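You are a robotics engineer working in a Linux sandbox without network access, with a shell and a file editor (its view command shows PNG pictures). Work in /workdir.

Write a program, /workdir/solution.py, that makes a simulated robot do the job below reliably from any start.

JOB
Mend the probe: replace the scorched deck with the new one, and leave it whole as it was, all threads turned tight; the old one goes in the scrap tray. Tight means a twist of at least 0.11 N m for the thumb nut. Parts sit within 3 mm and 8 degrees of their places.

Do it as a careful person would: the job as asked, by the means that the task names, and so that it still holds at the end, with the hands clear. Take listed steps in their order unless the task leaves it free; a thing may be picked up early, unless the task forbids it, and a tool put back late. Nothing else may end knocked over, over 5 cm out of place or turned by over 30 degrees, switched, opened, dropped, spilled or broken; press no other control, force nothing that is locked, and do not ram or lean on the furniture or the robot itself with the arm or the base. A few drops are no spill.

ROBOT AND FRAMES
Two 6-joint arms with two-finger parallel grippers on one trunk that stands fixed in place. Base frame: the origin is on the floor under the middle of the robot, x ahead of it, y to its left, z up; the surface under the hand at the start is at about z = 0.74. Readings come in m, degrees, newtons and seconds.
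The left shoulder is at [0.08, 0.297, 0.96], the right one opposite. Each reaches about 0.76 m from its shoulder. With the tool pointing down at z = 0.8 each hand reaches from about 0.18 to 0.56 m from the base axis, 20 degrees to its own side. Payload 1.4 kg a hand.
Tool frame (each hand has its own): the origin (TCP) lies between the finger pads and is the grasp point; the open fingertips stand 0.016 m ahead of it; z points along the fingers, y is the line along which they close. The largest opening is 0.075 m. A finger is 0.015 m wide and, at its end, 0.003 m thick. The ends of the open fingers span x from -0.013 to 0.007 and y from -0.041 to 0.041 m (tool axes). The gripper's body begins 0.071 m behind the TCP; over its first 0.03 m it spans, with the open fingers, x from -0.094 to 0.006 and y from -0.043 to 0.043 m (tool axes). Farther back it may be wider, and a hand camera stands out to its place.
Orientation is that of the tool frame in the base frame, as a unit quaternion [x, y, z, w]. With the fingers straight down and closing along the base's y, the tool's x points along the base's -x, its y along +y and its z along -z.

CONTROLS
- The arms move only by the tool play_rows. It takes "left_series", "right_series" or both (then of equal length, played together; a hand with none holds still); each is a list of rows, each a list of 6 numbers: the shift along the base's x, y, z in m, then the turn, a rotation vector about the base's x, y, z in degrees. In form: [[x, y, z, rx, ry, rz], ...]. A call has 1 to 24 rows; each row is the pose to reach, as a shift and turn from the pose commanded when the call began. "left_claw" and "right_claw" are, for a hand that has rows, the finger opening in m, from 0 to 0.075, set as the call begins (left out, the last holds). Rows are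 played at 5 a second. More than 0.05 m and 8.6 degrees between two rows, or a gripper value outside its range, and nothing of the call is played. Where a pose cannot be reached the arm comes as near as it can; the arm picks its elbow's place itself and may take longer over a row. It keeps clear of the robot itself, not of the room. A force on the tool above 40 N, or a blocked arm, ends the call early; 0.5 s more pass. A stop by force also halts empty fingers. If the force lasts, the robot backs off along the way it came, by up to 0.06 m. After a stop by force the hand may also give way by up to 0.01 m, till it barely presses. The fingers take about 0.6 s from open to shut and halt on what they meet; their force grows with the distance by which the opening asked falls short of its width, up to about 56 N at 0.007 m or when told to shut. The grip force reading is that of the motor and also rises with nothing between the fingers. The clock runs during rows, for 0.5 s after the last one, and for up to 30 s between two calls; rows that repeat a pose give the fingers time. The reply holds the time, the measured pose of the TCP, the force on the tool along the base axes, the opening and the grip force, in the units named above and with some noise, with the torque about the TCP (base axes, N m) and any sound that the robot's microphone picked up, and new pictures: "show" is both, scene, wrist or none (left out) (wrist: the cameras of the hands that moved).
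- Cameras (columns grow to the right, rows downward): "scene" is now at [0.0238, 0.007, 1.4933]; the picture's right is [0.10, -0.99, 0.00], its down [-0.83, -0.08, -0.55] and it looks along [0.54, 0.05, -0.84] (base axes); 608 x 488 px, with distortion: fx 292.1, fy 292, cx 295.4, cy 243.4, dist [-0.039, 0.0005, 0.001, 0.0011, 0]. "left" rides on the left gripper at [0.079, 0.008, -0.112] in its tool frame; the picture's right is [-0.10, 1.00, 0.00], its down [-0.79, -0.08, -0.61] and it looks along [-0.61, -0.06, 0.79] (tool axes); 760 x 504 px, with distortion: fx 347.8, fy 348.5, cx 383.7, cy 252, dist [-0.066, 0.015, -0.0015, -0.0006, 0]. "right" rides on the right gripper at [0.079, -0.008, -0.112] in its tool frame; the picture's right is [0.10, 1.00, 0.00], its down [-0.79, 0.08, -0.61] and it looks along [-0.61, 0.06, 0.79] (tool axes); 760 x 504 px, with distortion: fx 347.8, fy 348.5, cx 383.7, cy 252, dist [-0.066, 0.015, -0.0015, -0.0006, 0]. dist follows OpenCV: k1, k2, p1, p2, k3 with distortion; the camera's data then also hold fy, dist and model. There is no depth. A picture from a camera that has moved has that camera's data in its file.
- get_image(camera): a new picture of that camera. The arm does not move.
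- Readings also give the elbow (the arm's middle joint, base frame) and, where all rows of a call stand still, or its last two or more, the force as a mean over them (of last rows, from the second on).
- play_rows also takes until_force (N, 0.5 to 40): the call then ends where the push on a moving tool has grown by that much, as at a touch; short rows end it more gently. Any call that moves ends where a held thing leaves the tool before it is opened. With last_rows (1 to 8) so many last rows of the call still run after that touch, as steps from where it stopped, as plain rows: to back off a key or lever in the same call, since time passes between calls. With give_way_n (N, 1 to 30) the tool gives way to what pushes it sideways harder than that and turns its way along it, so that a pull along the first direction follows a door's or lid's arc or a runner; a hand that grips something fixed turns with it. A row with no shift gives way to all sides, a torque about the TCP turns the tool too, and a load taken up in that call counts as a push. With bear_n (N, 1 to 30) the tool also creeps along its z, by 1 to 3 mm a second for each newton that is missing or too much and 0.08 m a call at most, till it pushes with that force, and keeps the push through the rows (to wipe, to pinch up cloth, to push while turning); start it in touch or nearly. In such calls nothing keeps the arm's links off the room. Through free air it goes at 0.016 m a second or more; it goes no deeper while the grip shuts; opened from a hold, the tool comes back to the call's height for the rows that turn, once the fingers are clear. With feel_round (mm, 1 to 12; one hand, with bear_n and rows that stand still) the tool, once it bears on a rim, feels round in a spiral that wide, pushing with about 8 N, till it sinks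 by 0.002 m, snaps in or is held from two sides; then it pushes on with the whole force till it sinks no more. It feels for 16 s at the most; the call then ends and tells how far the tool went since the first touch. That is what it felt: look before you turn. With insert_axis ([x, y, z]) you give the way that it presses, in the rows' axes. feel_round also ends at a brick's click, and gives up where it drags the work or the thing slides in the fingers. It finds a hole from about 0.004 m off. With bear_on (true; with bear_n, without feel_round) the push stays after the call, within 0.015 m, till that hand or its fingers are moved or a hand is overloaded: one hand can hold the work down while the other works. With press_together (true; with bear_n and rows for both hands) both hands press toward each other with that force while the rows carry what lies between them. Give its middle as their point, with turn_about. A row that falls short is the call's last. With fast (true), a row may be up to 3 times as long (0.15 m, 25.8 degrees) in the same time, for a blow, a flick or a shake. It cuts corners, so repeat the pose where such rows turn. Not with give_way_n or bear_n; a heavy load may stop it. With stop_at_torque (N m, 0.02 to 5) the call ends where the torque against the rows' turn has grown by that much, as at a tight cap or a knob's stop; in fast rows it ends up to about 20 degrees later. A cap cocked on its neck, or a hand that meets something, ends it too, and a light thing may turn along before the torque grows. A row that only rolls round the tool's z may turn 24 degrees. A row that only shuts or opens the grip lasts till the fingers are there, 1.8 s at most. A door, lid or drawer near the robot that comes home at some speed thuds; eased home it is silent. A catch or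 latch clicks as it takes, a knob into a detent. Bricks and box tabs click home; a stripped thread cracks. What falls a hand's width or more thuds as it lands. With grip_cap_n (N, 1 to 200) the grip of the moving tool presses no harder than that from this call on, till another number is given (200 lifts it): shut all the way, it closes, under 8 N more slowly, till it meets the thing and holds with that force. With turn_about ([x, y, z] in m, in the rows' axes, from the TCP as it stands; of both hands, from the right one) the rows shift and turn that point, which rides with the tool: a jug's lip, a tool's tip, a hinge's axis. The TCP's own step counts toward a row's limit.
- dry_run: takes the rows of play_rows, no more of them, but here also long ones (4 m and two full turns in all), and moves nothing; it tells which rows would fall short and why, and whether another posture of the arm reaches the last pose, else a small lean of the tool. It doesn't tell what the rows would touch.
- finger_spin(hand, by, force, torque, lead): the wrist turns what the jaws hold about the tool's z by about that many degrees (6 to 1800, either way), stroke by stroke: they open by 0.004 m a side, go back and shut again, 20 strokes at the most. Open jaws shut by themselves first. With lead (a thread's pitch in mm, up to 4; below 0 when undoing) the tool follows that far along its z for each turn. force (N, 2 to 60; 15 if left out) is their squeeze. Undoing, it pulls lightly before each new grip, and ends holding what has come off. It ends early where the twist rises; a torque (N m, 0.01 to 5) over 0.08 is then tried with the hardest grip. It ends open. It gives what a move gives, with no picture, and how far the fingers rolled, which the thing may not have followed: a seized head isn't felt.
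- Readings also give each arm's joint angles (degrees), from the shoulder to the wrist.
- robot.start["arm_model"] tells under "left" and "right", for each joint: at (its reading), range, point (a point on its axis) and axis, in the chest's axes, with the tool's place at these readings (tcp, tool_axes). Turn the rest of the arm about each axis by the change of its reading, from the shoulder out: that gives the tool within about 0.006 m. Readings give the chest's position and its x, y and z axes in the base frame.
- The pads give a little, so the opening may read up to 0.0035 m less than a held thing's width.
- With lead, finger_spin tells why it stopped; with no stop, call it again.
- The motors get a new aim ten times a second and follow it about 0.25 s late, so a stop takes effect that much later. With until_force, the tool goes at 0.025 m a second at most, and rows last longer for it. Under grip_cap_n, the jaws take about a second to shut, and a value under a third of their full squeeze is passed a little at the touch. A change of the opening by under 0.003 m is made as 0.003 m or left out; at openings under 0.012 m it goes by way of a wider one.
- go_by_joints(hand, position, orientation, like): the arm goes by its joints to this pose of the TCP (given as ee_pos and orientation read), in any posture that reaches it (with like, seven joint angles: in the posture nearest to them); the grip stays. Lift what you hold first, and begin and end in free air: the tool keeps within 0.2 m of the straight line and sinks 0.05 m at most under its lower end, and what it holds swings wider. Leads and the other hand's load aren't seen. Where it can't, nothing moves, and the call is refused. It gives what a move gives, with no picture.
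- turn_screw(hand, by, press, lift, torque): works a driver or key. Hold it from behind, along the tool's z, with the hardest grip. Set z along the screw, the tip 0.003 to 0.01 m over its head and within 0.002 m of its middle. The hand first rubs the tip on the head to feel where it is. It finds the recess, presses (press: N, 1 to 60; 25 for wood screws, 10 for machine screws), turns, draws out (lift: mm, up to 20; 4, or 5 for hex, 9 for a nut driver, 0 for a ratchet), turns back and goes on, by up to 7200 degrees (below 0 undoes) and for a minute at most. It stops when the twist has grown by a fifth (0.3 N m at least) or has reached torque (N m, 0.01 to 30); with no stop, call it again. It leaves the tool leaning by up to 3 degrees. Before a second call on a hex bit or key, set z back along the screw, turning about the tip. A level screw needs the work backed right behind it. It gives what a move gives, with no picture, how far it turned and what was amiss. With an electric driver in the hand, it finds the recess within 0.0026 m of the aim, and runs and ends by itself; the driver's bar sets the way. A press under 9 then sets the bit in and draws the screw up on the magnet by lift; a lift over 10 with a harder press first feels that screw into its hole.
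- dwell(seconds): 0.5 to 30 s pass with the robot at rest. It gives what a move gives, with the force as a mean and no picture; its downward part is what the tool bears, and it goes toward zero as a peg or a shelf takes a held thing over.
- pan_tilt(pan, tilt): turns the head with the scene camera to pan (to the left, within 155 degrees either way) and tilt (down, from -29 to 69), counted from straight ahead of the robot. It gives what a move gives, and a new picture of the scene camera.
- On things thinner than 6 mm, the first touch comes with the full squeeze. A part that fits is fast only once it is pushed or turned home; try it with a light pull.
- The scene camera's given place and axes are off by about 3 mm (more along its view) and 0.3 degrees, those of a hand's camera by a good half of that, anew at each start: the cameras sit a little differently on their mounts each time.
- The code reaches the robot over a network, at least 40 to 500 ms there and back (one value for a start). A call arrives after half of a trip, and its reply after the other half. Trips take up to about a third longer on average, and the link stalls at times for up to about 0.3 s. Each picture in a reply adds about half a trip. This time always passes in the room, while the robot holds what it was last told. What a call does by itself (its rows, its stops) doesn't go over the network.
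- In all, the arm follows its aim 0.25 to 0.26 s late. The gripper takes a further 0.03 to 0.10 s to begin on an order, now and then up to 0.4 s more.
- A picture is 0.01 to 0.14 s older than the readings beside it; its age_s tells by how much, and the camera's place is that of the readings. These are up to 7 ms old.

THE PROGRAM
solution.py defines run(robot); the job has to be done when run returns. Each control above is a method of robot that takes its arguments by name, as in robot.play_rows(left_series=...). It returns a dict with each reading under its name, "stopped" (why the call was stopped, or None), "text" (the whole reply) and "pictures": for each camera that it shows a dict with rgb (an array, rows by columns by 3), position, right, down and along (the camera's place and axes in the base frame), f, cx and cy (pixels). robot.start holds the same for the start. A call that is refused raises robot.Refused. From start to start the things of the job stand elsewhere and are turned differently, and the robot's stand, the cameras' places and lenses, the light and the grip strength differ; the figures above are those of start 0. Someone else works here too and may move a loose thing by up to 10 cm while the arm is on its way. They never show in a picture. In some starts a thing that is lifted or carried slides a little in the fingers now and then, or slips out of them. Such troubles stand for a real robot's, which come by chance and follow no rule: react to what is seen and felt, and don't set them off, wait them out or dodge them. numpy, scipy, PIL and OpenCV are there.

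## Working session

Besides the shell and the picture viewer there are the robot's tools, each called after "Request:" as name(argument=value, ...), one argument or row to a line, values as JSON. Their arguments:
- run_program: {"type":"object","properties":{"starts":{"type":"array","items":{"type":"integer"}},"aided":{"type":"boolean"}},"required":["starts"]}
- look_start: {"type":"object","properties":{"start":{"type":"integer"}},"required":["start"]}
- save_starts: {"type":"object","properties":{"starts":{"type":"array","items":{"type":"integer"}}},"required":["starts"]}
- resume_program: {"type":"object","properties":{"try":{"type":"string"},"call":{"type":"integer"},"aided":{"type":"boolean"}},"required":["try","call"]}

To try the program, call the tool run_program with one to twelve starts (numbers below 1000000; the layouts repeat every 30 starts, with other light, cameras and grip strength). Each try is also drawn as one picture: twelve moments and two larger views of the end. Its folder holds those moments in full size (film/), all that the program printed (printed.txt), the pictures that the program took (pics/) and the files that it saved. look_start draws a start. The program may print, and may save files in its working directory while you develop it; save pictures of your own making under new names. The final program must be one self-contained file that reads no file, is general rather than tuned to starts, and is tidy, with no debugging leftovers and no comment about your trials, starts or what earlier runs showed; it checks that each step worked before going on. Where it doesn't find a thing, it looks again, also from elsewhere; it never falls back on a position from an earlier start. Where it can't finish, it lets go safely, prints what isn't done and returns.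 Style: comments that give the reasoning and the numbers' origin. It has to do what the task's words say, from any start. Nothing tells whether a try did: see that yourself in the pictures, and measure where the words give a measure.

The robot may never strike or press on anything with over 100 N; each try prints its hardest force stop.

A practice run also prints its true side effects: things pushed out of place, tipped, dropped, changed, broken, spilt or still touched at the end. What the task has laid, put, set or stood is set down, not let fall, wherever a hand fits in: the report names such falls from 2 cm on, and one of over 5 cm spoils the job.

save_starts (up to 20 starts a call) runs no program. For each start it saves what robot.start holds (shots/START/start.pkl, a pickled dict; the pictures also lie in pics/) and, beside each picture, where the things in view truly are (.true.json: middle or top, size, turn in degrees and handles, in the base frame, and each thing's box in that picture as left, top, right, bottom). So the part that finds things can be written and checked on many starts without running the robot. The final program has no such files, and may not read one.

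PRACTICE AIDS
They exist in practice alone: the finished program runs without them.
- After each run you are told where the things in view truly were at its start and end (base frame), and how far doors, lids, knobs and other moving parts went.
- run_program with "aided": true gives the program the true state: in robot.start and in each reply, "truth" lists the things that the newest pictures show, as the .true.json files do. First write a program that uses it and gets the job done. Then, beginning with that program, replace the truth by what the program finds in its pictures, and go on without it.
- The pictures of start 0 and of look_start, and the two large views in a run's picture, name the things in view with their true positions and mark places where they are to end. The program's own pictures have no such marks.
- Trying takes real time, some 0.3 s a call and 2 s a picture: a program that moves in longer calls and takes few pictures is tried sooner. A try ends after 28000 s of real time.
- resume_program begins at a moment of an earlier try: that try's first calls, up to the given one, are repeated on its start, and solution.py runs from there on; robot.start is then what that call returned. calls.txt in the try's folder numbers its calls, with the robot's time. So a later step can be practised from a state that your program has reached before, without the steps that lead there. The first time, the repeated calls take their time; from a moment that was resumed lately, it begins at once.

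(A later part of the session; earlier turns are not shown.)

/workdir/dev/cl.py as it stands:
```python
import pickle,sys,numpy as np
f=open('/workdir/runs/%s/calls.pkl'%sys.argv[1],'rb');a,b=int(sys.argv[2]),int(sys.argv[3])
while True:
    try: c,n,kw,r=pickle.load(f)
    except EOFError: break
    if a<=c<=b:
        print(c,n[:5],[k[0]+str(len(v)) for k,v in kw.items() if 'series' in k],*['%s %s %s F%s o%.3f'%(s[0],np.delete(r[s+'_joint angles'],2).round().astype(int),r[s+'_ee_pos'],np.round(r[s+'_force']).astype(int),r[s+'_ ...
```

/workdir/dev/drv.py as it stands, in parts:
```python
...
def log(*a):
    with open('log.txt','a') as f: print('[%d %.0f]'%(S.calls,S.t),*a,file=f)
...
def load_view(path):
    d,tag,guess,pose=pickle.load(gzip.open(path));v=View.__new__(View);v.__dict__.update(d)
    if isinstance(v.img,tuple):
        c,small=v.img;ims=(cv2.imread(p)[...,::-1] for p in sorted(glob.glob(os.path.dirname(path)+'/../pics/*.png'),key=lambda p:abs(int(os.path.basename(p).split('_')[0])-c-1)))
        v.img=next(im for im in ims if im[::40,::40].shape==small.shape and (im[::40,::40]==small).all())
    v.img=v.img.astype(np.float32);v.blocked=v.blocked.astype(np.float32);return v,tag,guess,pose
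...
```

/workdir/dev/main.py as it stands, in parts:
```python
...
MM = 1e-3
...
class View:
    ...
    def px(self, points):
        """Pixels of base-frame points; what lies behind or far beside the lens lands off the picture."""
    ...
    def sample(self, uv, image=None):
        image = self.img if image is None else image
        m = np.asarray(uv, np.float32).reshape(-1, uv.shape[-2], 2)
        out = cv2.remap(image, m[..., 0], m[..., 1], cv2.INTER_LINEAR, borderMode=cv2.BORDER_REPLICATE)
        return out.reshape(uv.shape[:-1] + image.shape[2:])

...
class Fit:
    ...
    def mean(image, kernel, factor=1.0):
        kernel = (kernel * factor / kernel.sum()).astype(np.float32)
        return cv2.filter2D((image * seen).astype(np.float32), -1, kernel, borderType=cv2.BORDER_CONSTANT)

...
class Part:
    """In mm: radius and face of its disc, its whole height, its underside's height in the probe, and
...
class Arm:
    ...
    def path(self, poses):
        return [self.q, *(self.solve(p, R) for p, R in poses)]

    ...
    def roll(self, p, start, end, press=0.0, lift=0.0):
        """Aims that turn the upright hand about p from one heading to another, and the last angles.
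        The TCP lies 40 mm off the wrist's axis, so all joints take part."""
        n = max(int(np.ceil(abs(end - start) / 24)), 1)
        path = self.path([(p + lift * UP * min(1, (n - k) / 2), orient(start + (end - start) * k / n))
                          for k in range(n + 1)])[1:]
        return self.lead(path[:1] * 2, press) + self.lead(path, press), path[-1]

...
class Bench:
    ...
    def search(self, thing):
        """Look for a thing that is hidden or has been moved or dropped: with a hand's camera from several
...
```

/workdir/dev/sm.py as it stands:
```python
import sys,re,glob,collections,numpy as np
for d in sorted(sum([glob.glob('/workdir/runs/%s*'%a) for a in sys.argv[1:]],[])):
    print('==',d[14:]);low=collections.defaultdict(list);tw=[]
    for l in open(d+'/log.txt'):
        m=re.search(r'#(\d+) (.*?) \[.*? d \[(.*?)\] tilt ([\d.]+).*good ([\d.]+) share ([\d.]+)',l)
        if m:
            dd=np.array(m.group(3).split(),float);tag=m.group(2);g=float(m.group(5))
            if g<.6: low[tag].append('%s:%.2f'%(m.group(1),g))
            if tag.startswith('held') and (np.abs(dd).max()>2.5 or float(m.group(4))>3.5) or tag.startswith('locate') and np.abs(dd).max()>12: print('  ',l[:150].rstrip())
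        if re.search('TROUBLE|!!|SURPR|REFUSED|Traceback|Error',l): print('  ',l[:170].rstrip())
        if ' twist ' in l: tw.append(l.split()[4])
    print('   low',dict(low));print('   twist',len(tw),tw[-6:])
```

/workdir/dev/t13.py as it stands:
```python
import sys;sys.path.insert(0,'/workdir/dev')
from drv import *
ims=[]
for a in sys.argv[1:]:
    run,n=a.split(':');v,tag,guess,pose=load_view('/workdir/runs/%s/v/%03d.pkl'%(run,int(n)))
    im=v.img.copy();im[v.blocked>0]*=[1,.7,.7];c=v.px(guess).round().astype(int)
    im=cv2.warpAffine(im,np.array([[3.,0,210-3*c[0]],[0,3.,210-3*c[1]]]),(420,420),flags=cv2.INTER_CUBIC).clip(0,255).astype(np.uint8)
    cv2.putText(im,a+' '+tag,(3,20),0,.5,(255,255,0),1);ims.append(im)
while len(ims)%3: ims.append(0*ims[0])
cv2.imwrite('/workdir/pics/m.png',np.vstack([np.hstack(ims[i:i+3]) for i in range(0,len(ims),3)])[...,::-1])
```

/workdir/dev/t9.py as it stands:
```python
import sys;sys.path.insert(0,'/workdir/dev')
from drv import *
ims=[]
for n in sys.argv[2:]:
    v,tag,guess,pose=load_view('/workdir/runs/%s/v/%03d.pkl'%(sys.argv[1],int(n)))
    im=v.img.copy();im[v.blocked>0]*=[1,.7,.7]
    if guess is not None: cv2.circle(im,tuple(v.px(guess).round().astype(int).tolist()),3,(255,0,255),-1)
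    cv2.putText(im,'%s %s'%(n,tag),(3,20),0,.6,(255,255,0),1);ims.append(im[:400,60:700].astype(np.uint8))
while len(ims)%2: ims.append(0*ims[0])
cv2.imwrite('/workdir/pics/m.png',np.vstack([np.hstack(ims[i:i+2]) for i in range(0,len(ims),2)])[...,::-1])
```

```bash
cd /workdir; python3 dev/sm.py 027_start6 027_start16 | cut -c1-200; for s in 1 4; do echo == $s; awk '/STEP 7 /{f=1} f' runs/027_start$s/log.txt | head -36 | cut -c1-170; done
```

```text
== 027_start16
   low {}
   twist 16 ['0.090', '0.080', '0.085', '0.155', '0.190', '0.210']
== 027_start6
   [17 29]     #7 held probe [342.5 275.4 747. ] d [ 3.8 -0.6  0.3] tilt 0.1 yaw -0 good 0.86 share 0.91 | true err [-4.  4. -0.] yaw 124 tilt 0
   [28 59]     #13 locate new deck [551.7 105.4 739.8] d [48.9  2.2 -0.2] tilt 0.3 yaw -0 good 0.95 share 0.85 | true err [-4.  3. -0.] yaw -159 tilt 0
   [75 177] TROUBLE the probe comes up with the nut
   [163 343]    !! ['stopped in row 16 (left hand): the held thing left the tool; the commanded pose is now the measured one'] stopped in row 16 (left hand): the held thing
   [163 343] TROUBLE the left arm was stopped: stopped in row 16 (left hand): the held thing left the tool; the commanded pose is now the measured one
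   [180 371]     #149 held camera deck [318.8  95.  755.3] d [-0.   0.  -4.5] tilt 2.0 yaw -61 good 0.88 share 0.84 | true err [-3.  1.  2.] yaw 90 tilt
   [329 606]     #255 held lid [337.1 275.9 878.9] d [-0.3  0.1 -3.3] tilt 1.7 yaw -0 good 0.93 share 0.83 | true err [-4.  4.  1.] yaw 122 tilt 2
   [443 816]     #312 held probe [331.3 280.4 746. ] d [-0.5  2.9 -0.2] tilt 2.3 yaw -26 good 0.94 share 0.89 | true err [-6.  6.  2.] yaw 97 tilt 2
   [457 837]     #320 locate probe [537.1 236.5 740. ] d [-17.9  -5.8  -2.2] tilt 0.2 yaw -0 good 0.91 share 0.84 | true err [-3.  6. -0.] yaw 95 tilt 0
   low {'held shell': ['245:0.57'], 'held probe': ['319:0.47']}
   twist 25 ['0.115', '0.120', '0.105', '0.145', '0.190', '0.225']
== 1
[77 182] STEP 7 take off the lid wall 297
[77 182] OFF lid
[79 186]     #58 locate lid [339.8 260.7 841.5] d [ 1.4  0.6 -0.5] tilt 0.3 yaw 0 good 0.90 share 1.00 | true err [24. -2. -0.] yaw 99 tilt 0
[80 187]     #59 locate lid [339.9 260.6 841.6] d [ 0.1 -0.1 -0. ] tilt 0.3 yaw -0 good 0.92 share 1.00 | true err [24. -2. -0.] yaw 99 tilt 0
[82 189]     #60 locate lid [340.3 260.6 841.5] d [ 0.5  0.  -0.1] tilt 0.3 yaw -0 good 0.93 share 1.00 | true err [24. -2. -1.] yaw 99 tilt 0
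[83 191]    shut lid [ 1.41 -0.45  1.1 ] 0.0571
[83 191]     #61 held lid [340.  260.7 841.7] d [-0.   0.2  0.1] tilt 0.4 yaw -0 good 0.92 share 0.79 | true err [24. -3. -0.] yaw 98 tilt 0
[84 192]    slide 110 [ 0.4  -0.35 -2.76] [ 0.8  0.4 -1.4]
[84 192]     #62 held lid [338.7 259.8 847.4] d [-0.1  0.   0.2] tilt 0.3 yaw 0 good 0.89 share 0.79 | true err [23. -3.  0.] yaw 98 tilt 0
[84 192]     #63 probe [338.3 259.6 740.3] d [-0.2 -0.6  0.3] tilt 0.0 yaw 0 good 0.80 share 0.31 | true err [22. -3.  0.] yaw 99 tilt 0
[85 194]    slide 132 [ 0.71 -0.26 -1.62] [ 0.3 -0.4 -1.9]
[85 194]     #64 held lid [339.  259.3 870.3] d [ 0.1 -0.  -0. ] tilt 0.1 yaw 0 good 0.96 share 0.79 | true err [23. -4.  0.] yaw 98 tilt 1
[85 194]     #65 probe [338.1 259.7 740.4] d [-0.1  0.1  0.4] tilt 0.2 yaw 0 good 0.69 share 0.51 | true err [22. -3.  0.] yaw 99 tilt 0
[85 194] PARK lid left 0 [290. 380. 740.] cost 0.6
[87 198]    !! ['stops so far: 1, the hardest at 40 N', 'stopped in row 10 (left hand): the force on the tool passed its limit at 40 N (the readings are from after the st
[87 198] TROUBLE the left arm was stopped: stopped in row 10 (left hand): the force on the tool passed its limit at 40 N (the readings are from after the stop); the comma
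[89 200]    !! ['stops so far: 1, the hardest at 40 N'] None
[91 202] PARK lid left 0 [290. 380. 740.] cost 0.6
[92 205]    !! ['stops so far: 1, the hardest at 40 N'] None
[92 205]     #66 held lid [268.5 373.5 767.6] d [5.9 2.3 2. ] tilt 9.6 yaw 27 good 0.16 share 0.71 | true err [116.  39.  28.] yaw 82 tilt 0
[93 207]    !! ['stops so far: 1, the hardest at 40 N'] None
[93 207]    down [-26.79  -8.41  24.32] [-1.3  0.1 32.2]
[93 207] TROUBLE something lies where the lid was to go
[95 210]    !! ['stops so far: 1, the hardest at 40 N'] None
[95 210] PARK lid left 0 [290. 380. 740.] cost 0.6
[96 213]    !! ['stops so far: 1, the hardest at 40 N'] None
[96 213]     #67 held lid [289.8 380.6 771.2] d [2.4 0.9 7.9] tilt 6.7 yaw 27 good 0.21 share 0.66 | true err [138.  47.  31.] yaw 82 tilt 0
[97 215]    !! ['stops so far: 2, the hardest at 40 N', 'stopped in row 5 (left hand): the force on the tool passed its limit at 40 N (the readings are from after the sto
[97 215] TROUBLE the left arm was stopped: stopped in row 5 (left hand): the force on the tool passed its limit at 40 N (the readings are from after the stop); the comman
[99 218]    !! ['stops so far: 2, the hardest at 40 N'] None
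[101 219] PARK lid left 0 [290. 380. 740.] cost 0.6
[102 222]    !! ['stops so far: 2, the hardest at 40 N'] None
[102 222]     #68 held lid [287.3 381.5 758.1] d [-1.8  1.1 -0.3] tilt 0.2 yaw 27 good 0.17 share 0.80 | true err [135.  47.  18.] yaw 82 tilt 0
[103 223]    !! ['stops so far: 2, the hardest at 40 N'] None
[103 223]    down [-4.22 -1.17 13.98] [ 0.6 -0.8 22.2]
[103 223] TROUBLE something lies where the lid was to go
== 4
[71 194] STEP 7 take off the lid wall 326
[71 194] OFF lid
[72 197]     #49 locate lid [307.9 175.3 840.9] d [ 1.3  0.6 -1.1] tilt 0.2 yaw -0 good 0.88 share 1.00 | true err [-7. -6. -1.] yaw 36 tilt 0
[73 198]     #50 locate lid [308.1 175.3 841.1] d [ 0.4 -0.   0.1] tilt 0.2 yaw -0 good 0.89 share 1.00 | true err [-7. -6. -1.] yaw 36 tilt 0
[75 201]     #51 locate lid [307.7 175.  841.3] d [-0.3 -0.3  0.2] tilt 0.3 yaw -0 good 0.89 share 1.00 | true err [-7. -6. -1.] yaw 36 tilt 0
[76 203]    shut lid [ 0.6  -0.06 -0.08] 0.0569
[76 203]     #52 held lid [307.3 174.9 841.7] d [0.1 0.1 0. ] tilt 0.2 yaw -0 good 0.86 share 0.81 | true err [-8. -6. -0.] yaw 36 tilt 0
[77 205]    slide 110 [ 0.26 -0.34 -1.71] [-0.3  1.  -2.7]
[77 205]     #53 held lid [306.7 174.4 848.5] d [-0.1  0.1  0.2] tilt 0.4 yaw 0 good 0.82 share 0.81 | true err [-8. -7.  0.] yaw 35 tilt 0
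[77 205]     #54 probe [306.4 174.9 740.5] d [-0.2  0.2  0.5] tilt 0.1 yaw 0 good 0.72 share 0.34 | true err [-10.  -6.   1.] yaw 37 tilt 0
[78 206]    slide 132 [-0.14  0.15 -1.11] [-0.3 -0.2 -1.9]
[78 206]     #55 held lid [306.4 174.9 870.7] d [ 0.2 -0.1 -0.2] tilt 0.3 yaw 0 good 0.95 share 0.81 | true err [-8. -6.  1.] yaw 36 tilt 0
[78 206]     #56 probe [306.2 175.3 740.4] d [-0.2  0.5  0.4] tilt 0.1 yaw -0 good 0.65 share 0.51 | true err [-10.  -6.   0.] yaw 37 tilt 0
[78 206] PARK lid left 0 [305.  65. 740.] cost 0.6
[80 211]     #57 held lid [304.4  65.3 759.9] d [-0.1  0.2  0.3] tilt 0.5 yaw -17 good 0.93 share 0.81 | true err [-9. -8.  1.] yaw 36 tilt 1
[81 212]    down [-0.83  0.28 13.43] [ 0.1  1.9 13. ]
[81 212] TROUBLE something lies where the lid was to go
[83 216] PARK lid left 0 [305.  65. 740.] cost 0.6
[84 219]     #58 held lid [303.9  65.  759.4] d [0.  0.  0.1] tilt 0.1 yaw -17 good 0.94 share 0.80 | true err [-8. -8.  0.] yaw 36 tilt 0
[85 221]    down [-1.63  1.01 13.47] [-1.6  0.6 13.1]
[85 221] TROUBLE something lies where the lid was to go
[87 224] PARK lid left 0 [305.  65. 740.] cost 0.6
[88 227]     #59 held lid [304.   65.6 759.4] d [-0.  -0.   0.1] tilt 0.2 yaw -17 good 0.93 share 0.81 | true err [-8. -7.  0.] yaw 36 tilt 0
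[89 229]    down [-1.18  0.8  13.56] [-0.5  0.7 12.7]
[89 229] TROUBLE something lies where the lid was to go
[91 232] PARK lid left 0 [305.  65. 740.] cost 0.6
[92 235]     #60 held lid [303.8  65.5 759.1] d [0.  0.  0.1] tilt 0.1 yaw -17 good 0.93 share 0.80 | true err [-8. -8.  1.] yaw 36 tilt 0
[93 237]    down [-1.62  1.07 13.32] [-1.6  1.8 13. ]
[93 237] TROUBLE something lies where the lid was to go
[95 240] PARK lid left 0 [305.  65. 740.] cost 0.6
[96 243]     #61 held lid [303.9  65.8 760.8] d [0.  0.  0.1] tilt 0.2 yaw -17 good 0.93 share 0.80 | true err [-8. -7.  1.] yaw 36 tilt 0
[97 245]    down [-2.74  0.57 13.5 ] [-2.5  3.3 13.1]
[97 245] TROUBLE something lies where the lid was to go
[99 248] PARK lid left 0 [305.  65. 740.] cost 0.6
[100 251]     #62 held lid [303.7  65.7 760. ] d [ 0.  -0.   0.1] tilt 0.1 yaw -17 good 0.94 share 0.80 | true err [-8. -7.  1.] yaw 36 tilt 0
[101 253]    down [-1.98  1.34 13.43] [-1.6  1.2 12.1]
```

```bash
cd /workdir && awk '/STEP 3 /{f=1} /STEP 7 /{f=0} f' runs/027_start1/log.txt | grep -v -E "RISE|#[0-9]+ (nut|lid)" | cut -c1-170; python3 dev/cl.py 027_start1 84 89; awk '/STEP 6 /{f=1} /STEP 7 /{f=0} f' runs/027_start4/log.txt | tail -22 | cut -c1-170; python3 dev/t9.py 027_start1 66 67
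```

```text
[17 30] STEP 3 measure the arm's errors wall 47
[18 34]     #8 locate probe [339.5 260.9 739.8] d [-0.5  0.5 -0.1] tilt 0.2 yaw -0 good 0.90 share 0.98 | true err [22. -2. -0.] yaw 100 tilt 0
[19 37]     #9 locate probe [338.7 260.8 739.5] d [-0.4 -0.5 -0. ] tilt 0.4 yaw -0 good 0.86 share 1.00 | true err [22. -2. -0.] yaw 100 tilt 0
[20 40]     #10 locate probe [339.3 260.7 739.7] d [ 0.1 -0.2  0.1] tilt 0.4 yaw -0 good 0.87 share 0.99 | true err [22. -2. -0.] yaw 100 tilt 0
[21 43]     #11 locate probe [339.  260.4 739.9] d [-0.1 -0.   0.3] tilt 0.4 yaw -0 good 0.89 share 0.98 | true err [22. -3. -0.] yaw 100 tilt 0
[21 43] CALIBRATED [ 0.52 -0.71 -0.38 -4.71  0.22 -0.56 -0.22 -0.02 -0.18]
[21 43] STEP 4 look over the table wall 60
[24 51] STEP 5 lay the new deck ready wall 66
[24 51] PICK new deck left 0 0 [496.38 114.82 740.  ] cost 0.4
[25 55]     #12 locate new deck [517.8 104.8 741.8] d [ 21.5 -10.    1.8] tilt 0.2 yaw 0 good 0.98 share 1.00 | true err [26. -8.  2.] yaw -103 tilt 0
[25 55]     #13 keyed new deck [517.8 104.8 741.9] d [ 21.4 -10.    1.9] tilt 0.3 yaw -168 good 0.93 share 1.00 | true err [26. -8.  2.] yaw 89 tilt 0
[25 55] PICK new deck left 0 15 [517.92 104.88 741.37] cost 0.8
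[27 59]     #14 locate new deck [514.7 105.5 739.8] d [-3.2  0.6 -1.5] tilt 0.3 yaw -168 good 0.97 share 1.00 | true err [23. -7. -0.] yaw 89 tilt 0
[27 59]     #15 keyed new deck [514.7 105.5 739.8] d [-3.2  0.6 -1.5] tilt 0.4 yaw -167 good 0.92 share 1.00 | true err [23. -7. -0.] yaw 90 tilt 0
[28 60]     #16 locate new deck [516.3 105.7 739.7] d [0.6 0.3 0. ] tilt 0.3 yaw -167 good 0.98 share 1.00 | true err [24. -7. -0.] yaw 90 tilt 0
[28 60]     #17 keyed new deck [516.3 105.7 739.6] d [0.6 0.3 0. ] tilt 0.4 yaw -167 good 0.92 share 1.00 | true err [24. -7. -0.] yaw 90 tilt 0
[30 63]     #18 locate new deck [516.5 106.5 739.9] d [0.1 0.9 0.2] tilt 0.2 yaw -167 good 0.98 share 1.00 | true err [24. -7. -0.] yaw 90 tilt 0
[30 63]     #19 keyed new deck [516.5 106.5 739.9] d [0.1 0.9 0.2] tilt 0.3 yaw -167 good 0.92 share 1.00 | true err [24. -7. -0.] yaw 90 tilt 0
[31 65]    shut new deck [ 0.59  1.27 -0.82] 0.0487
[31 65]     #20 held new deck [516.1 104.7 739.9] d [-0.3 -1.2 -0. ] tilt 0.2 yaw -167 good 0.94 share 0.82 | true err [25. -7. -0.] yaw 90 tilt 0
[31 65] PARK new deck left 0 [380. 155. 740.] cost 0.7
[33 71]     #21 held new deck [377.3 154.8 757.7] d [ 0.1 -0.1 -0.1] tilt 0.5 yaw -168 good 0.91 share 0.82 | true err [25. -7. -1.] yaw 90 tilt 1
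[34 72]    down [-2.32  0.43 -1.92] [-0.8  1.1  9.1]
[35 73]    down [-2.52 -0.05 -1.83] [-1.8  0.9  8.6]
[37 76]     #22 locate new deck [376.9 154.9 738.8] d [-0.4 -0.1  0.7] tilt 0.3 yaw -168 good 0.98 share 1.00 | true err [25. -7. -1.] yaw 90 tilt 0
[37 76]     #23 keyed new deck [376.9 154.9 738.8] d [-0.4 -0.1  0.6] tilt 0.3 yaw -168 good 0.91 share 1.00 | true err [25. -7. -1.] yaw 90 tilt 0
[37 76] STEP 6 take off the nut wall 93
[63 160] OFF nut
[65 165]     #48 locate nut [338.  260.7 860. ] d [-2.4  2.2  3. ] tilt 0.2 yaw -0 good 0.84 share 1.00 | true err [22. -2.  3.] yaw -115 tilt 0
[66 166]     #49 locate nut [338.8 260.8 859.1] d [ 0.7  0.1 -0.8] tilt 0.1 yaw 0 good 0.88 share 1.00 | true err [23. -2.  2.] yaw -115 tilt 0
[68 169]     #50 locate nut [340.2 260.6 857.6] d [ 1.3 -0.2 -1.5] tilt 0.5 yaw -0 good 0.87 share 1.00 | true err [24. -2.  1.] yaw -115 tilt 0
[69 171]    shut nut [ 2.24  0.46 -0.36] 0.0227
[69 171]     #51 held nut [340.4 259.5 856.9] d [ 0.4 -0.6 -0.6] tilt 0.4 yaw -0 good 0.80 share 0.65 | true err [24. -3. -0.] yaw -114 tilt 0
[70 172]    slide 125 [ 0.61  0.23 -0.39] [ 0.2  0.  -0.6]
[70 172]     #52 held nut [341.  258.7 864.5] d [ 0.1 -0.  -0.1] tilt 0.3 yaw 0 good 0.90 share 0.65 | true err [23. -3. -1.] yaw -115 tilt 0
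[70 172]     #53 probe [338.4 259.5 739.8] d [-2.   1.1 -0.2] tilt 0.3 yaw -0 good 0.84 share 0.84 | true err [22. -3. -0.] yaw 99 tilt 0
[71 173]    slide 132 [-0.23  0.45 -0.75] [ 0.2  0.  -2. ]
[71 173]     #54 held nut [338.  260.  871.3] d [-0.1  0.   0.1] tilt 0.2 yaw 0 good 0.90 share 0.65 | true err [23. -3.  0.] yaw -115 tilt 0
[71 173]     #55 probe [338.5 260.2 739.8] d [ 0.1  0.6 -0.2] tilt 0.3 yaw -0 good 0.85 share 0.84 | true err [22. -3. -0.] yaw 99 tilt 0
[71 173] PARK nut left 0 [275. 170. 740.] cost 0.6
[73 177]     #56 held nut [271.7 171.6 759.5] d [-0.4  0.3  0.7] tilt 0.7 yaw -23 good 0.86 share 0.65 | true err [24. -5. -1.] yaw -115 tilt 0
[74 178]    down [-2.99  0.47 -1.51] [ 0.8 -0.4  7.2]
[75 180]    down [-2.79  0.85 -1.41] [-1.7  0.7 10.9]
[77 182]     #57 locate nut [269.8 171.3 739.8] d [-2.2  0.4  1.2] tilt 0.1 yaw 0 good 0.54 share 1.00 | true err [22. -6. -0.] yaw -92 tilt 0
84 play_ ['l3'] l [  8  17 113  56  90   1] [0.314, 0.2648, 0.8652] F[ 1  0 -1] o0.057 r [-40   4 100  76  90   0] [0.2516, -0.4603, 0.9806] F[0 0 0] o0.075
85 play_ ['l5'] l [  8  15 110  60  90   1] [0.3145, 0.2643, 0.8879] F[ 0  0 -2] o0.057 r [-40   4 100  76  90   0] [0.2516, -0.4603, 0.9806] F[0 0 0] o0.075
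86 play_ ['l1'] l [  8  13 106  66  90   1] [0.3146, 0.2639, 0.9139] F[-2  1 -2] o0.057 r [-40   4 100  76  90   0] [0.2516, -0.4603, 0.9806] F[0 0 0] o0.075
87 play_ ['l11'] l [-20  10 124  53  90   1] [0.2591, 0.3682, 0.8604] F[-2  0  0] o0.057 r [-40   4 100  76  90   0] [0.2514, -0.4602, 0.9806] F[0 0 0] o0.075
88 dwell [] l [-20  10 124  53  90   1] [0.2603, 0.3695, 0.8599] F[0 0 0] o0.057 r [-40   4 100  76  90   0] [0.2515, -0.4603, 0.9807] F[0 0 0] o0.075
89 play_ ['l2'] l [-20   5 117  66  90   1] [0.2545, 0.3689, 0.9132] F[-2 -1 -3] o0.057 r [-40   4 100  76  90   0] [0.2515, -0.4603, 0.9807] F[0 0 0] o0.075
[52 158]     #36 lid [307.6 174.  740.1] d [0.3 0.1 0.1] tilt 0.4 yaw -0 good 0.85 share 0.88 | true err [-8. -7.  0.] yaw 37 tilt 0
[52 158]     #37 nut [307.7 173.9 744.6] d [ 0.1 -0.1  4.5] tilt 0.4 yaw -0 good 0.87 share 1.00 
[52 158]    RISE 4.47
[54 165]     #38 lid [307.8 173.7 740.1] d [ 0.2 -0.3  0.1] tilt 0.4 yaw 0 good 0.86 share 0.88 | true err [-8. -7.  0.] yaw 37 tilt 0
[54 165]     #39 nut [307.9 173.6 744.6] d [ 0.1 -0.1  4.6] tilt 0.4 yaw -0 good 0.94 share 1.00 
[54 165]    RISE 4.59
[54 165] OFF nut
[56 170]     #40 locate nut [305.7 176.4 859.4] d [-2.   2.7  2.4] tilt 0.3 yaw 0 good 0.82 share 1.00 | true err [-9. -5.  2.] yaw 117 tilt 0
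[57 172]     #41 locate nut [306.7 176.  859.1] d [ 0.9 -0.4 -0.2] tilt 0.2 yaw -0 good 0.75 share 1.00 | true err [-8. -5.  2.] yaw 117 tilt 0
[60 177]     #42 locate nut [307.  175.8 858.3] d [ 0.2 -0.2 -0.7] tilt 0.3 yaw 0 good 0.87 share 1.00 | true err [-8. -5.  1.] yaw 117 tilt 0
[61 179]    shut nut [ 0.69  0.28 -0.49] 0.023
[61 179]     #43 held nut [307.2 175.3 858.3] d [ 0.5 -0.2  0.5] tilt 0.4 yaw -0 good 0.78 share 0.66 | true err [-8. -6.  1.] yaw 117 tilt 0
[62 180]    slide 125 [-1.39  1.07 -2.16] [ 0.5  0.4 -1.8]
[62 180]     #44 held nut [306.5 174.6 862.5] d [ 0.1 -0.2 -0.4] tilt 0.2 yaw 0 good 0.74 share 0.66 | true err [-9. -6.  1.] yaw 117 tilt 0
[62 180]     #45 probe [306.9 174.2 739.8] d [-0.9  0.5 -0.2] tilt 0.1 yaw -0 good 0.85 share 0.84 | true err [-9. -7. -0.] yaw 37 tilt 0
[63 182]    slide 132 [-0.35  0.66 -1.2 ] [-0.3  1.2 -1.8]
[63 182]     #46 held nut [306.7 174.8 870.5] d [ 0.2 -0.1 -0.3] tilt 0.2 yaw 0 good 0.79 share 0.66 | true err [-8. -6.  2.] yaw 116 tilt 1
[63 182]     #47 probe [306.6 174.7 739.8] d [-0.3  0.5 -0.2] tilt 0.2 yaw 0 good 0.86 share 0.84 | true err [-9. -6. -0.] yaw 37 tilt 0
[63 182] PARK nut left 0 [305.  65. 740.] cost 0.5
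[65 186]    !! ['heard: thud', 'stopped in row 9 (left hand): the held thing left the tool; the commanded pose is now the measured one'] stopped in row 9 (left hand): the
[65 186] TROUBLE the left arm was stopped: stopped in row 9 (left hand): the held thing left the tool; the commanded pose is now the measured one
[71 194]     #48 locate nut [387.4 -41.5 739.8] d [  84.  -108.6   -0.2] tilt 0.0 yaw 0 good 0.59 share 1.00 | true err [  73. -116.   -0.] yaw 94 tilt 0
```

View /workdir/runs/027_start1/film.png

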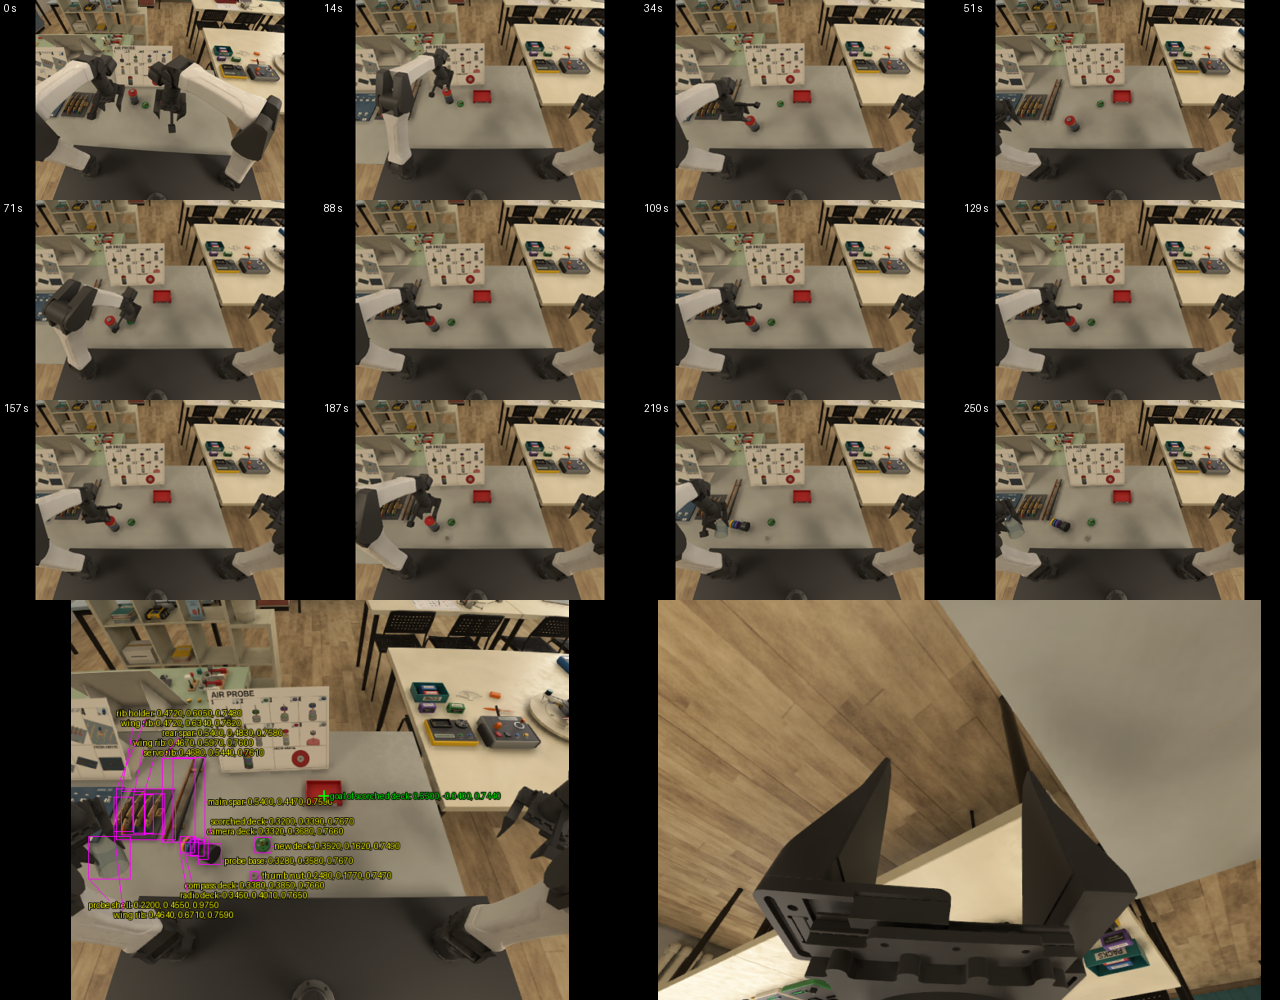

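```bash
cd /workdir && python3 dev/t13.py 027_start1:61 027_start1:62 027_start1:64 027_start4:52 027_start4:53 027_start4:55; grep -h -E "shut (lid|scorched)" runs/02[2-7]_start*/log.txt | awk '{print $4,$(NF-1),$NF}' | tr '\n' ';'
```

```text
lid -0.59] 0.057;scorched -0.39] 0.0488;scorched 0.01] 0.0485;lid -0.62] 0.057;scorched -0.26] 0.0486;scorched -0.14] 0.0486;lid 0.62] 0.057;lid 0.19] 0.0569;scorched -0.77] 0.0487;scorched 0.05] 0.0486;lid 0.48] 0.0568;lid 0.13] 0.0569;scorched -0.63] 0.0486;scorched -0.82] 0.0489;lid 0.54] 0.057;scorched -1.28] 0.049;lid -1.03] 0.057;lid 0.74] 0.057;scorched 0.16] 0.0492;scorched -0.61] 0.0489;lid -0.52] 0.057;lid 1.11] 0.057;scorched -0.31] 0.0488;scorched -0.22] 0.0488;lid 1.62] 0.057;lid 0.28] 0.0569;scorched ] 0.0489;scorched -0.43] 0.0489;lid 0.98] 0.0569;lid 0.92] 0.057;scorched 0.23] 0.0563;scorched ] 0.049;lid -0.67] 0.057;lid 0.94] 0.057;scorched 0.62] 0.0564;scorched -0.56] 0.0492;scorched 0.77] 0.0489;lid -0.94] 0.057;lid -0.08] 0.057;scorched -0.29] 0.0486;scorched -0.54] 0.049;lid ] 0.057;lid ] 0.0571;lid -0.19] 0.057;scorched -0.35] 0.049;lid -1.94] 0.057;lid -0.08] 0.0569;lid -0.64] 0.0571;scorched -0.49] 0.0488;scorched 0.18] 0.0488;lid 0.84] 0.0568;
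```

View /workdir/pics/m.png

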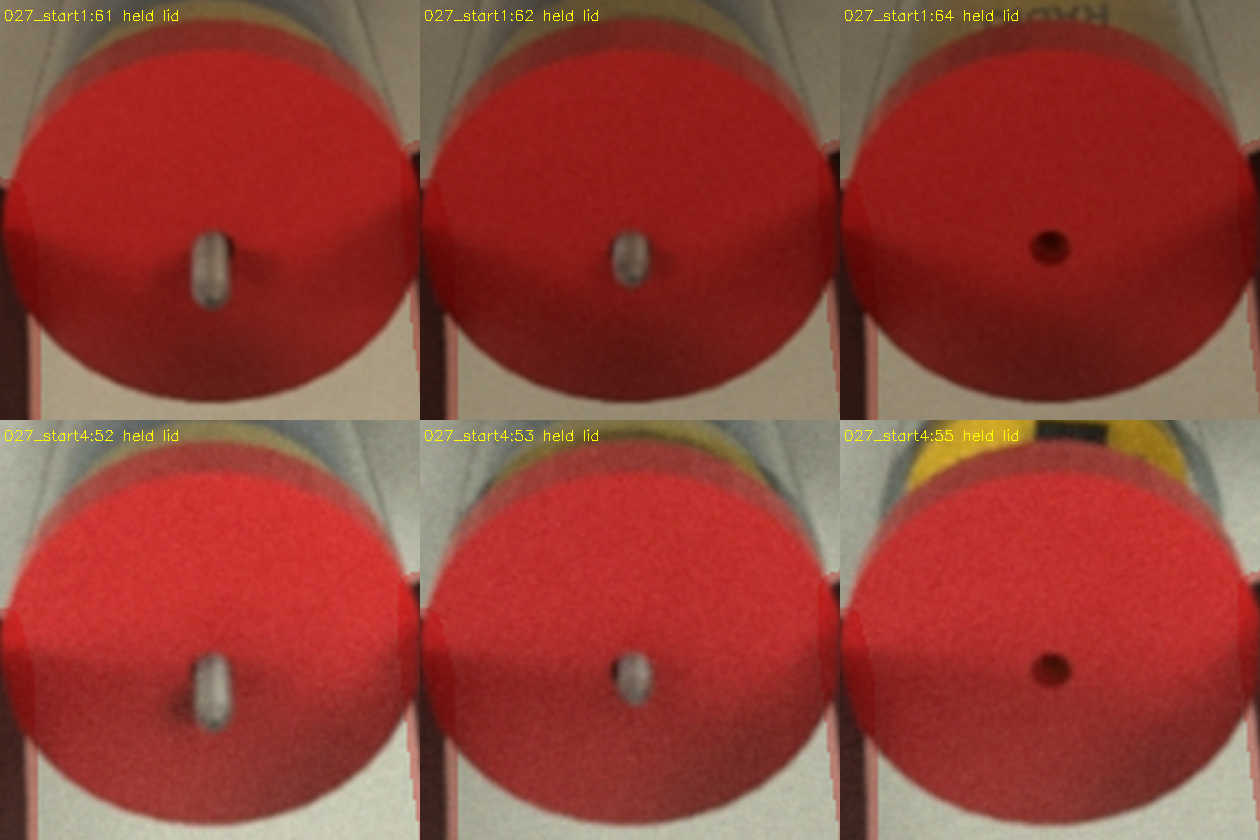

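```bash
cd /workdir && cat dev/t9.py; python3 - <<'EOF'
import sys;sys.path.insert(0,'/workdir/dev')
from drv import *
v,tag,guess,pose=load_view('/workdir/runs/027_start4/v/048.pkl')
im=v.img.copy();im[v.blocked>0]*=[1,.7,.7];im=im.astype(np.uint8).copy()
for p,c in((guess,(255,255,0)),(pose[0],(255,0,255)),(np.array([.306,.067,.754]),(0,255,0))):
    cv2.circle(im,tuple(v.px(p).round().astype(int).tolist()),25,c,1)
cv2.imwrite('/workdir/pics/m.png',im[...,::-1])
EOF
grep -B3 -A22 "left the tool" runs/027_start6/log.txt | cut -c1-170 | head -40
```

```text
import sys;sys.path.insert(0,'/workdir/dev')
from drv import *
ims=[]
for n in sys.argv[2:]:
    v,tag,guess,pose=load_view('/workdir/runs/%s/v/%03d.pkl'%(sys.argv[1],int(n)))
    im=v.img.copy();im[v.blocked>0]*=[1,.7,.7]
    if guess is not None: cv2.circle(im,tuple(v.px(guess).round().astype(int).tolist()),3,(255,0,255),-1)
    cv2.putText(im,'%s %s'%(n,tag),(3,20),0,.6,(255,255,0),1);ims.append(im[:400,60:700].astype(np.uint8))
while len(ims)%2: ims.append(0*ims[0])
cv2.imwrite('/workdir/pics/m.png',np.vstack([np.hstack(ims[i:i+2]) for i in range(0,len(ims),2)])[...,::-1])
[161 338]     #130 held compass deck [338.9 274.7 870.8] d [ 0.  -0.  -0.1] tilt 0.1 yaw -27 good 0.86 share 0.80 | true err [-4.  4.  1.] yaw 91 tilt 0
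[161 338]     #131 probe [339.2 275.  739.7] d [ 0.  -0.  -0.3] tilt 0.3 yaw -0 good 0.79 share 0.82 | true err [-5.  3. -0.] yaw 119 tilt 0
[161 338] PARK compass deck left 0 [500. 335. 740.] cost 0.9
[163 343]    !! ['stopped in row 16 (left hand): the held thing left the tool; the commanded pose is now the measured one'] stopped in row 16 (left hand): the held thing 
[163 343] TROUBLE the left arm was stopped: stopped in row 16 (left hand): the held thing left the tool; the commanded pose is now the measured one
[169 352]     #132 locate compass deck [501.4 339.5 738.7] d [ 1.5  6.  -1.3] tilt 0.1 yaw 0 good 0.98 share 1.00 | true err [-4.  6. -1.] yaw 109 tilt 0
[169 352]     #133 keyed compass deck [501.5 339.5 738.6] d [ 1.6  6.  -1.4] tilt 0.1 yaw -20 good 0.94 share 1.00 | true err [-3.  6. -1.] yaw 89 tilt 0
[169 352] STEP 11 take off the camera deck wall 555
[169 352] OFF camera deck
[170 354]     #134 locate camera deck [339.3 274.3 787.4] d [ 0.1 -0.7 -0.6] tilt 0.2 yaw 0 good 0.90 share 1.00 | true err [-4.  3. -1.] yaw 119 tilt 0
[170 354]     #135 keyed camera deck [339.3 274.3 787.4] d [ 0.1 -0.7 -0.6] tilt 0.2 yaw -29 good 0.88 share 1.00 | true err [-4.  3. -1.] yaw 90 tilt 0
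[171 356]     #136 locate camera deck [339.1 274.1 787.4] d [-0.2 -0.2  0.1] tilt 0.2 yaw -29 good 0.93 share 1.00 | true err [-4.  3. -1.] yaw 90 tilt 0
[171 356]     #137 keyed camera deck [339.1 274.1 787.5] d [-0.2 -0.2  0.1] tilt 0.3 yaw -28 good 0.88 share 1.00 | true err [-4.  3. -1.] yaw 91 tilt 0
[173 358]     #138 locate camera deck [339.4 274.8 787.8] d [0.3 0.6 0.3] tilt 0.2 yaw -28 good 0.94 share 1.00 | true err [-4.  4. -0.] yaw 91 tilt 0
[173 358]     #139 keyed camera deck [339.4 274.8 787.8] d [0.3 0.6 0.3] tilt 0.1 yaw -29 good 0.85 share 1.00 | true err [-4.  4. -0.] yaw 90 tilt 0
[174 360]    shut camera deck [ 1.36 -0.26  0.4 ] 0.0488
[174 360]     #140 held camera deck [339.6 275.  788.2] d [ 0.4 -0.2  0.3] tilt 0.3 yaw -28 good 0.83 share 0.80 | true err [-4.  4.  0.] yaw 90 tilt 0
[175 362]    slide 56 [ 0.89 -0.38 -1.7 ] [ 0.9  0.5 -2.1]
[175 362]     #141 held camera deck [340.1 274.6 794.3] d [-0.  0.  0.] tilt 0.1 yaw -29 good 0.84 share 0.79 | true err [-5.  4.  1.] yaw 89 tilt 0
[175 362]     #142 probe [339.8 275.  739.8] d [ 0.6  0.  -0.2] tilt 0.2 yaw 0 good 0.81 share 0.63 | true err [-4.  3. -0.] yaw 119 tilt 0
[176 363]    slide 81 [-0.77  0.37 -1.28] [-0.4 -1.1 -1.8]
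[176 363]     #143 held camera deck [339.1 275.4 819.9] d [ 0.1 -0.  -0.1] tilt 0.1 yaw -28 good 0.79 share 0.80 | true err [-5.  4.  1.] yaw 90 tilt 0
[176 363]     #144 probe [339.4 275.7 739.1] d [-0.4  0.7 -0.9] tilt 0.1 yaw 0 good 0.79 share 0.62 | true err [-5.  4. -1.] yaw 119 tilt 0
[177 365]    slide 107 [-0.46  0.19 -2.65] [-0.5  0.3 -1.6]
[177 365]     #145 held camera deck [338.9 275.9 844.1] d [-0.  -0.   0.1] tilt 0.3 yaw -28 good 0.84 share 0.79 | true err [-5.  5.  1.] yaw 90 tilt 0
[177 365]     #146 probe [339.4 276.2 738.8] d [-0.1  0.5 -1.2] tilt 0.1 yaw -0 good 0.81 share 0.69 | true err [-5.  4. -1.] yaw 119 tilt 0
[178 367]    slide 132 [-1.13 -0.1  -1.61] [-1.1  0.9 -1. ]
```

View /workdir/pics/m.png

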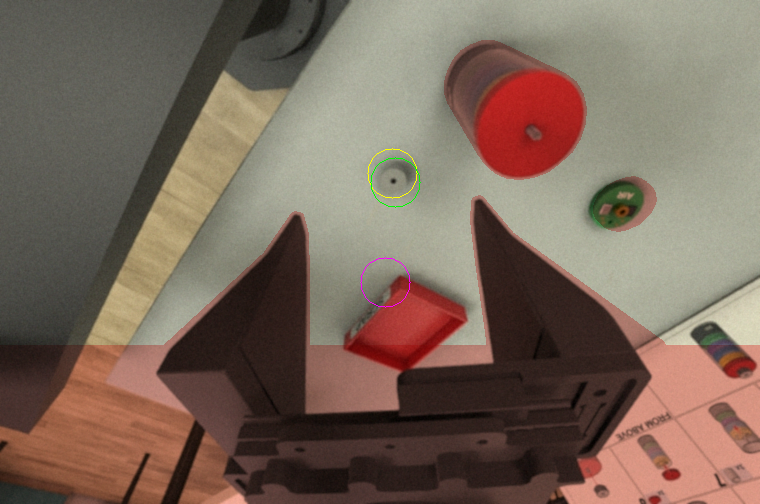

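```bash
cd /workdir && cat > dev/t14.py <<'EOF'
import sys,re;sys.path.insert(0,'/workdir/dev')
from drv import *
M.log=lambda *a:None;M.note=lambda *a:None
nut=Part("nut", None, 11.7, 14, 14, 117, 1.5, 30)
def stats(v,p,R):
    a=np.linspace(0,2*np.pi,24,endpoint=False)
    g=lambda rs:v.sample(v.px(p+(np.array([[[r*np.cos(t),r*np.sin(t),14] for t in a] for r in rs])*MM)@R.T)).mean(-1)
    hole,face=g([0.5,1.3]),g([5,7,9])
    return hole.mean()/np.median(face),np.std(face)/face.mean(),np.abs(face-np.roll(face,1,1)).mean()/face.mean()
for d in sorted(glob.glob('/workdir/runs/02[2-7]_start*')):
    out=[]
    for l in open(d+'/log.txt'):
        m=re.search(r'#(\d+) locate nut',l)
        if m:
            try: v,tag,guess,pose=load_view(d+'/v/%03d.pkl'%int(m.group(1)))
            except Exception as e: continue
            if pose[0][2]>0.76: continue
            out.append('%s g%.2f h%.2f s%.2f r%.3f'%(m.group(1),v.meta['good'],*stats(v,*pose)))
    print(d[14:],' | '.join(out[:5]))
EOF
python3 dev/t14.py
```

```text
022_start13 
022_start2 Traceback (most recent call last):
  File "/workdir/dev/t14.py", line 12, in <module>
    for l in open(d+'/log.txt'):
             ~~~~^^^^^^^^^^^^^^
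FileNotFoundError: [Errno 2] No such file or directory: '/workdir/runs/023_start13/log.txt'
```

```bash
cd /workdir && sed -i "s#runs/02\[2-7\]_start\*#runs/02[4-7]_start*#" dev/t14.py && python3 dev/t14.py
```

```text
024_start0 
024_start13 
024_start16 
024_start5 
025_start0 57 g0.81 h0.32 s0.04 r0.023
025_start16 47 g0.88 h0.37 s0.52 r0.115 | 253 g0.85 h0.14 s0.16 r0.036 | 254 g0.91 h0.70 s0.16 r0.049 | 255 g0.83 h0.91 s0.04 r0.027
025_start19 45 g0.86 h0.31 s0.04 r0.022 | 227 g0.83 h0.29 s0.04 r0.026 | 228 g0.91 h0.31 s0.06 r0.023 | 229 g0.87 h0.41 s0.15 r0.043
025_start5 58 g0.87 h0.46 s0.09 r0.032 | 255 g0.89 h0.37 s0.09 r0.029 | 256 g0.89 h0.55 s0.08 r0.035 | 257 g0.83 h0.69 s0.09 r0.032
026_start0 61 g0.80 h0.31 s0.04 r0.024 | 256 g0.71 h0.27 s0.05 r0.022 | 257 g0.82 h0.34 s0.09 r0.029 | 258 g0.78 h0.57 s0.31 r0.081
026_start16 45 g0.82 h0.37 s0.49 r0.108 | 240 g0.85 h0.15 s0.20 r0.048 | 241 g0.90 h0.71 s0.10 r0.035 | 242 g0.84 h0.93 s0.04 r0.032
026_start19 47 g0.84 h0.31 s0.04 r0.019 | 237 g0.82 h0.30 s0.03 r0.022 | 238 g0.85 h0.27 s0.06 r0.022 | 239 g0.91 h0.40 s0.16 r0.043
026_start3 59 g0.63 h0.30 s0.03 r0.011 | 269 g0.51 h0.31 s0.03 r0.011 | 270 g0.70 h0.26 s0.01 r0.007 | 271 g0.53 h0.29 s0.04 r0.012 | 272 g0.80 h0.29 s0.01 r0.005
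027_start1 57 g0.54 h0.29 s0.04 r0.015
027_start16 45 g0.88 h0.49 s0.47 r0.106 | 212 g0.87 h0.14 s0.15 r0.035 | 213 g0.86 h0.66 s0.25 r0.064 | 214 g0.86 h0.90 s0.03 r0.028
027_start4 48 g0.59 h0.88 s0.14 r0.049
027_start6 78 g0.89 h0.34 s0.05 r0.014 | 264 g0.80 h0.30 s0.06 r0.016 | 265 g0.88 h0.35 s0.06 r0.016 | 266 g0.85 h0.41 s0.08 r0.028
```

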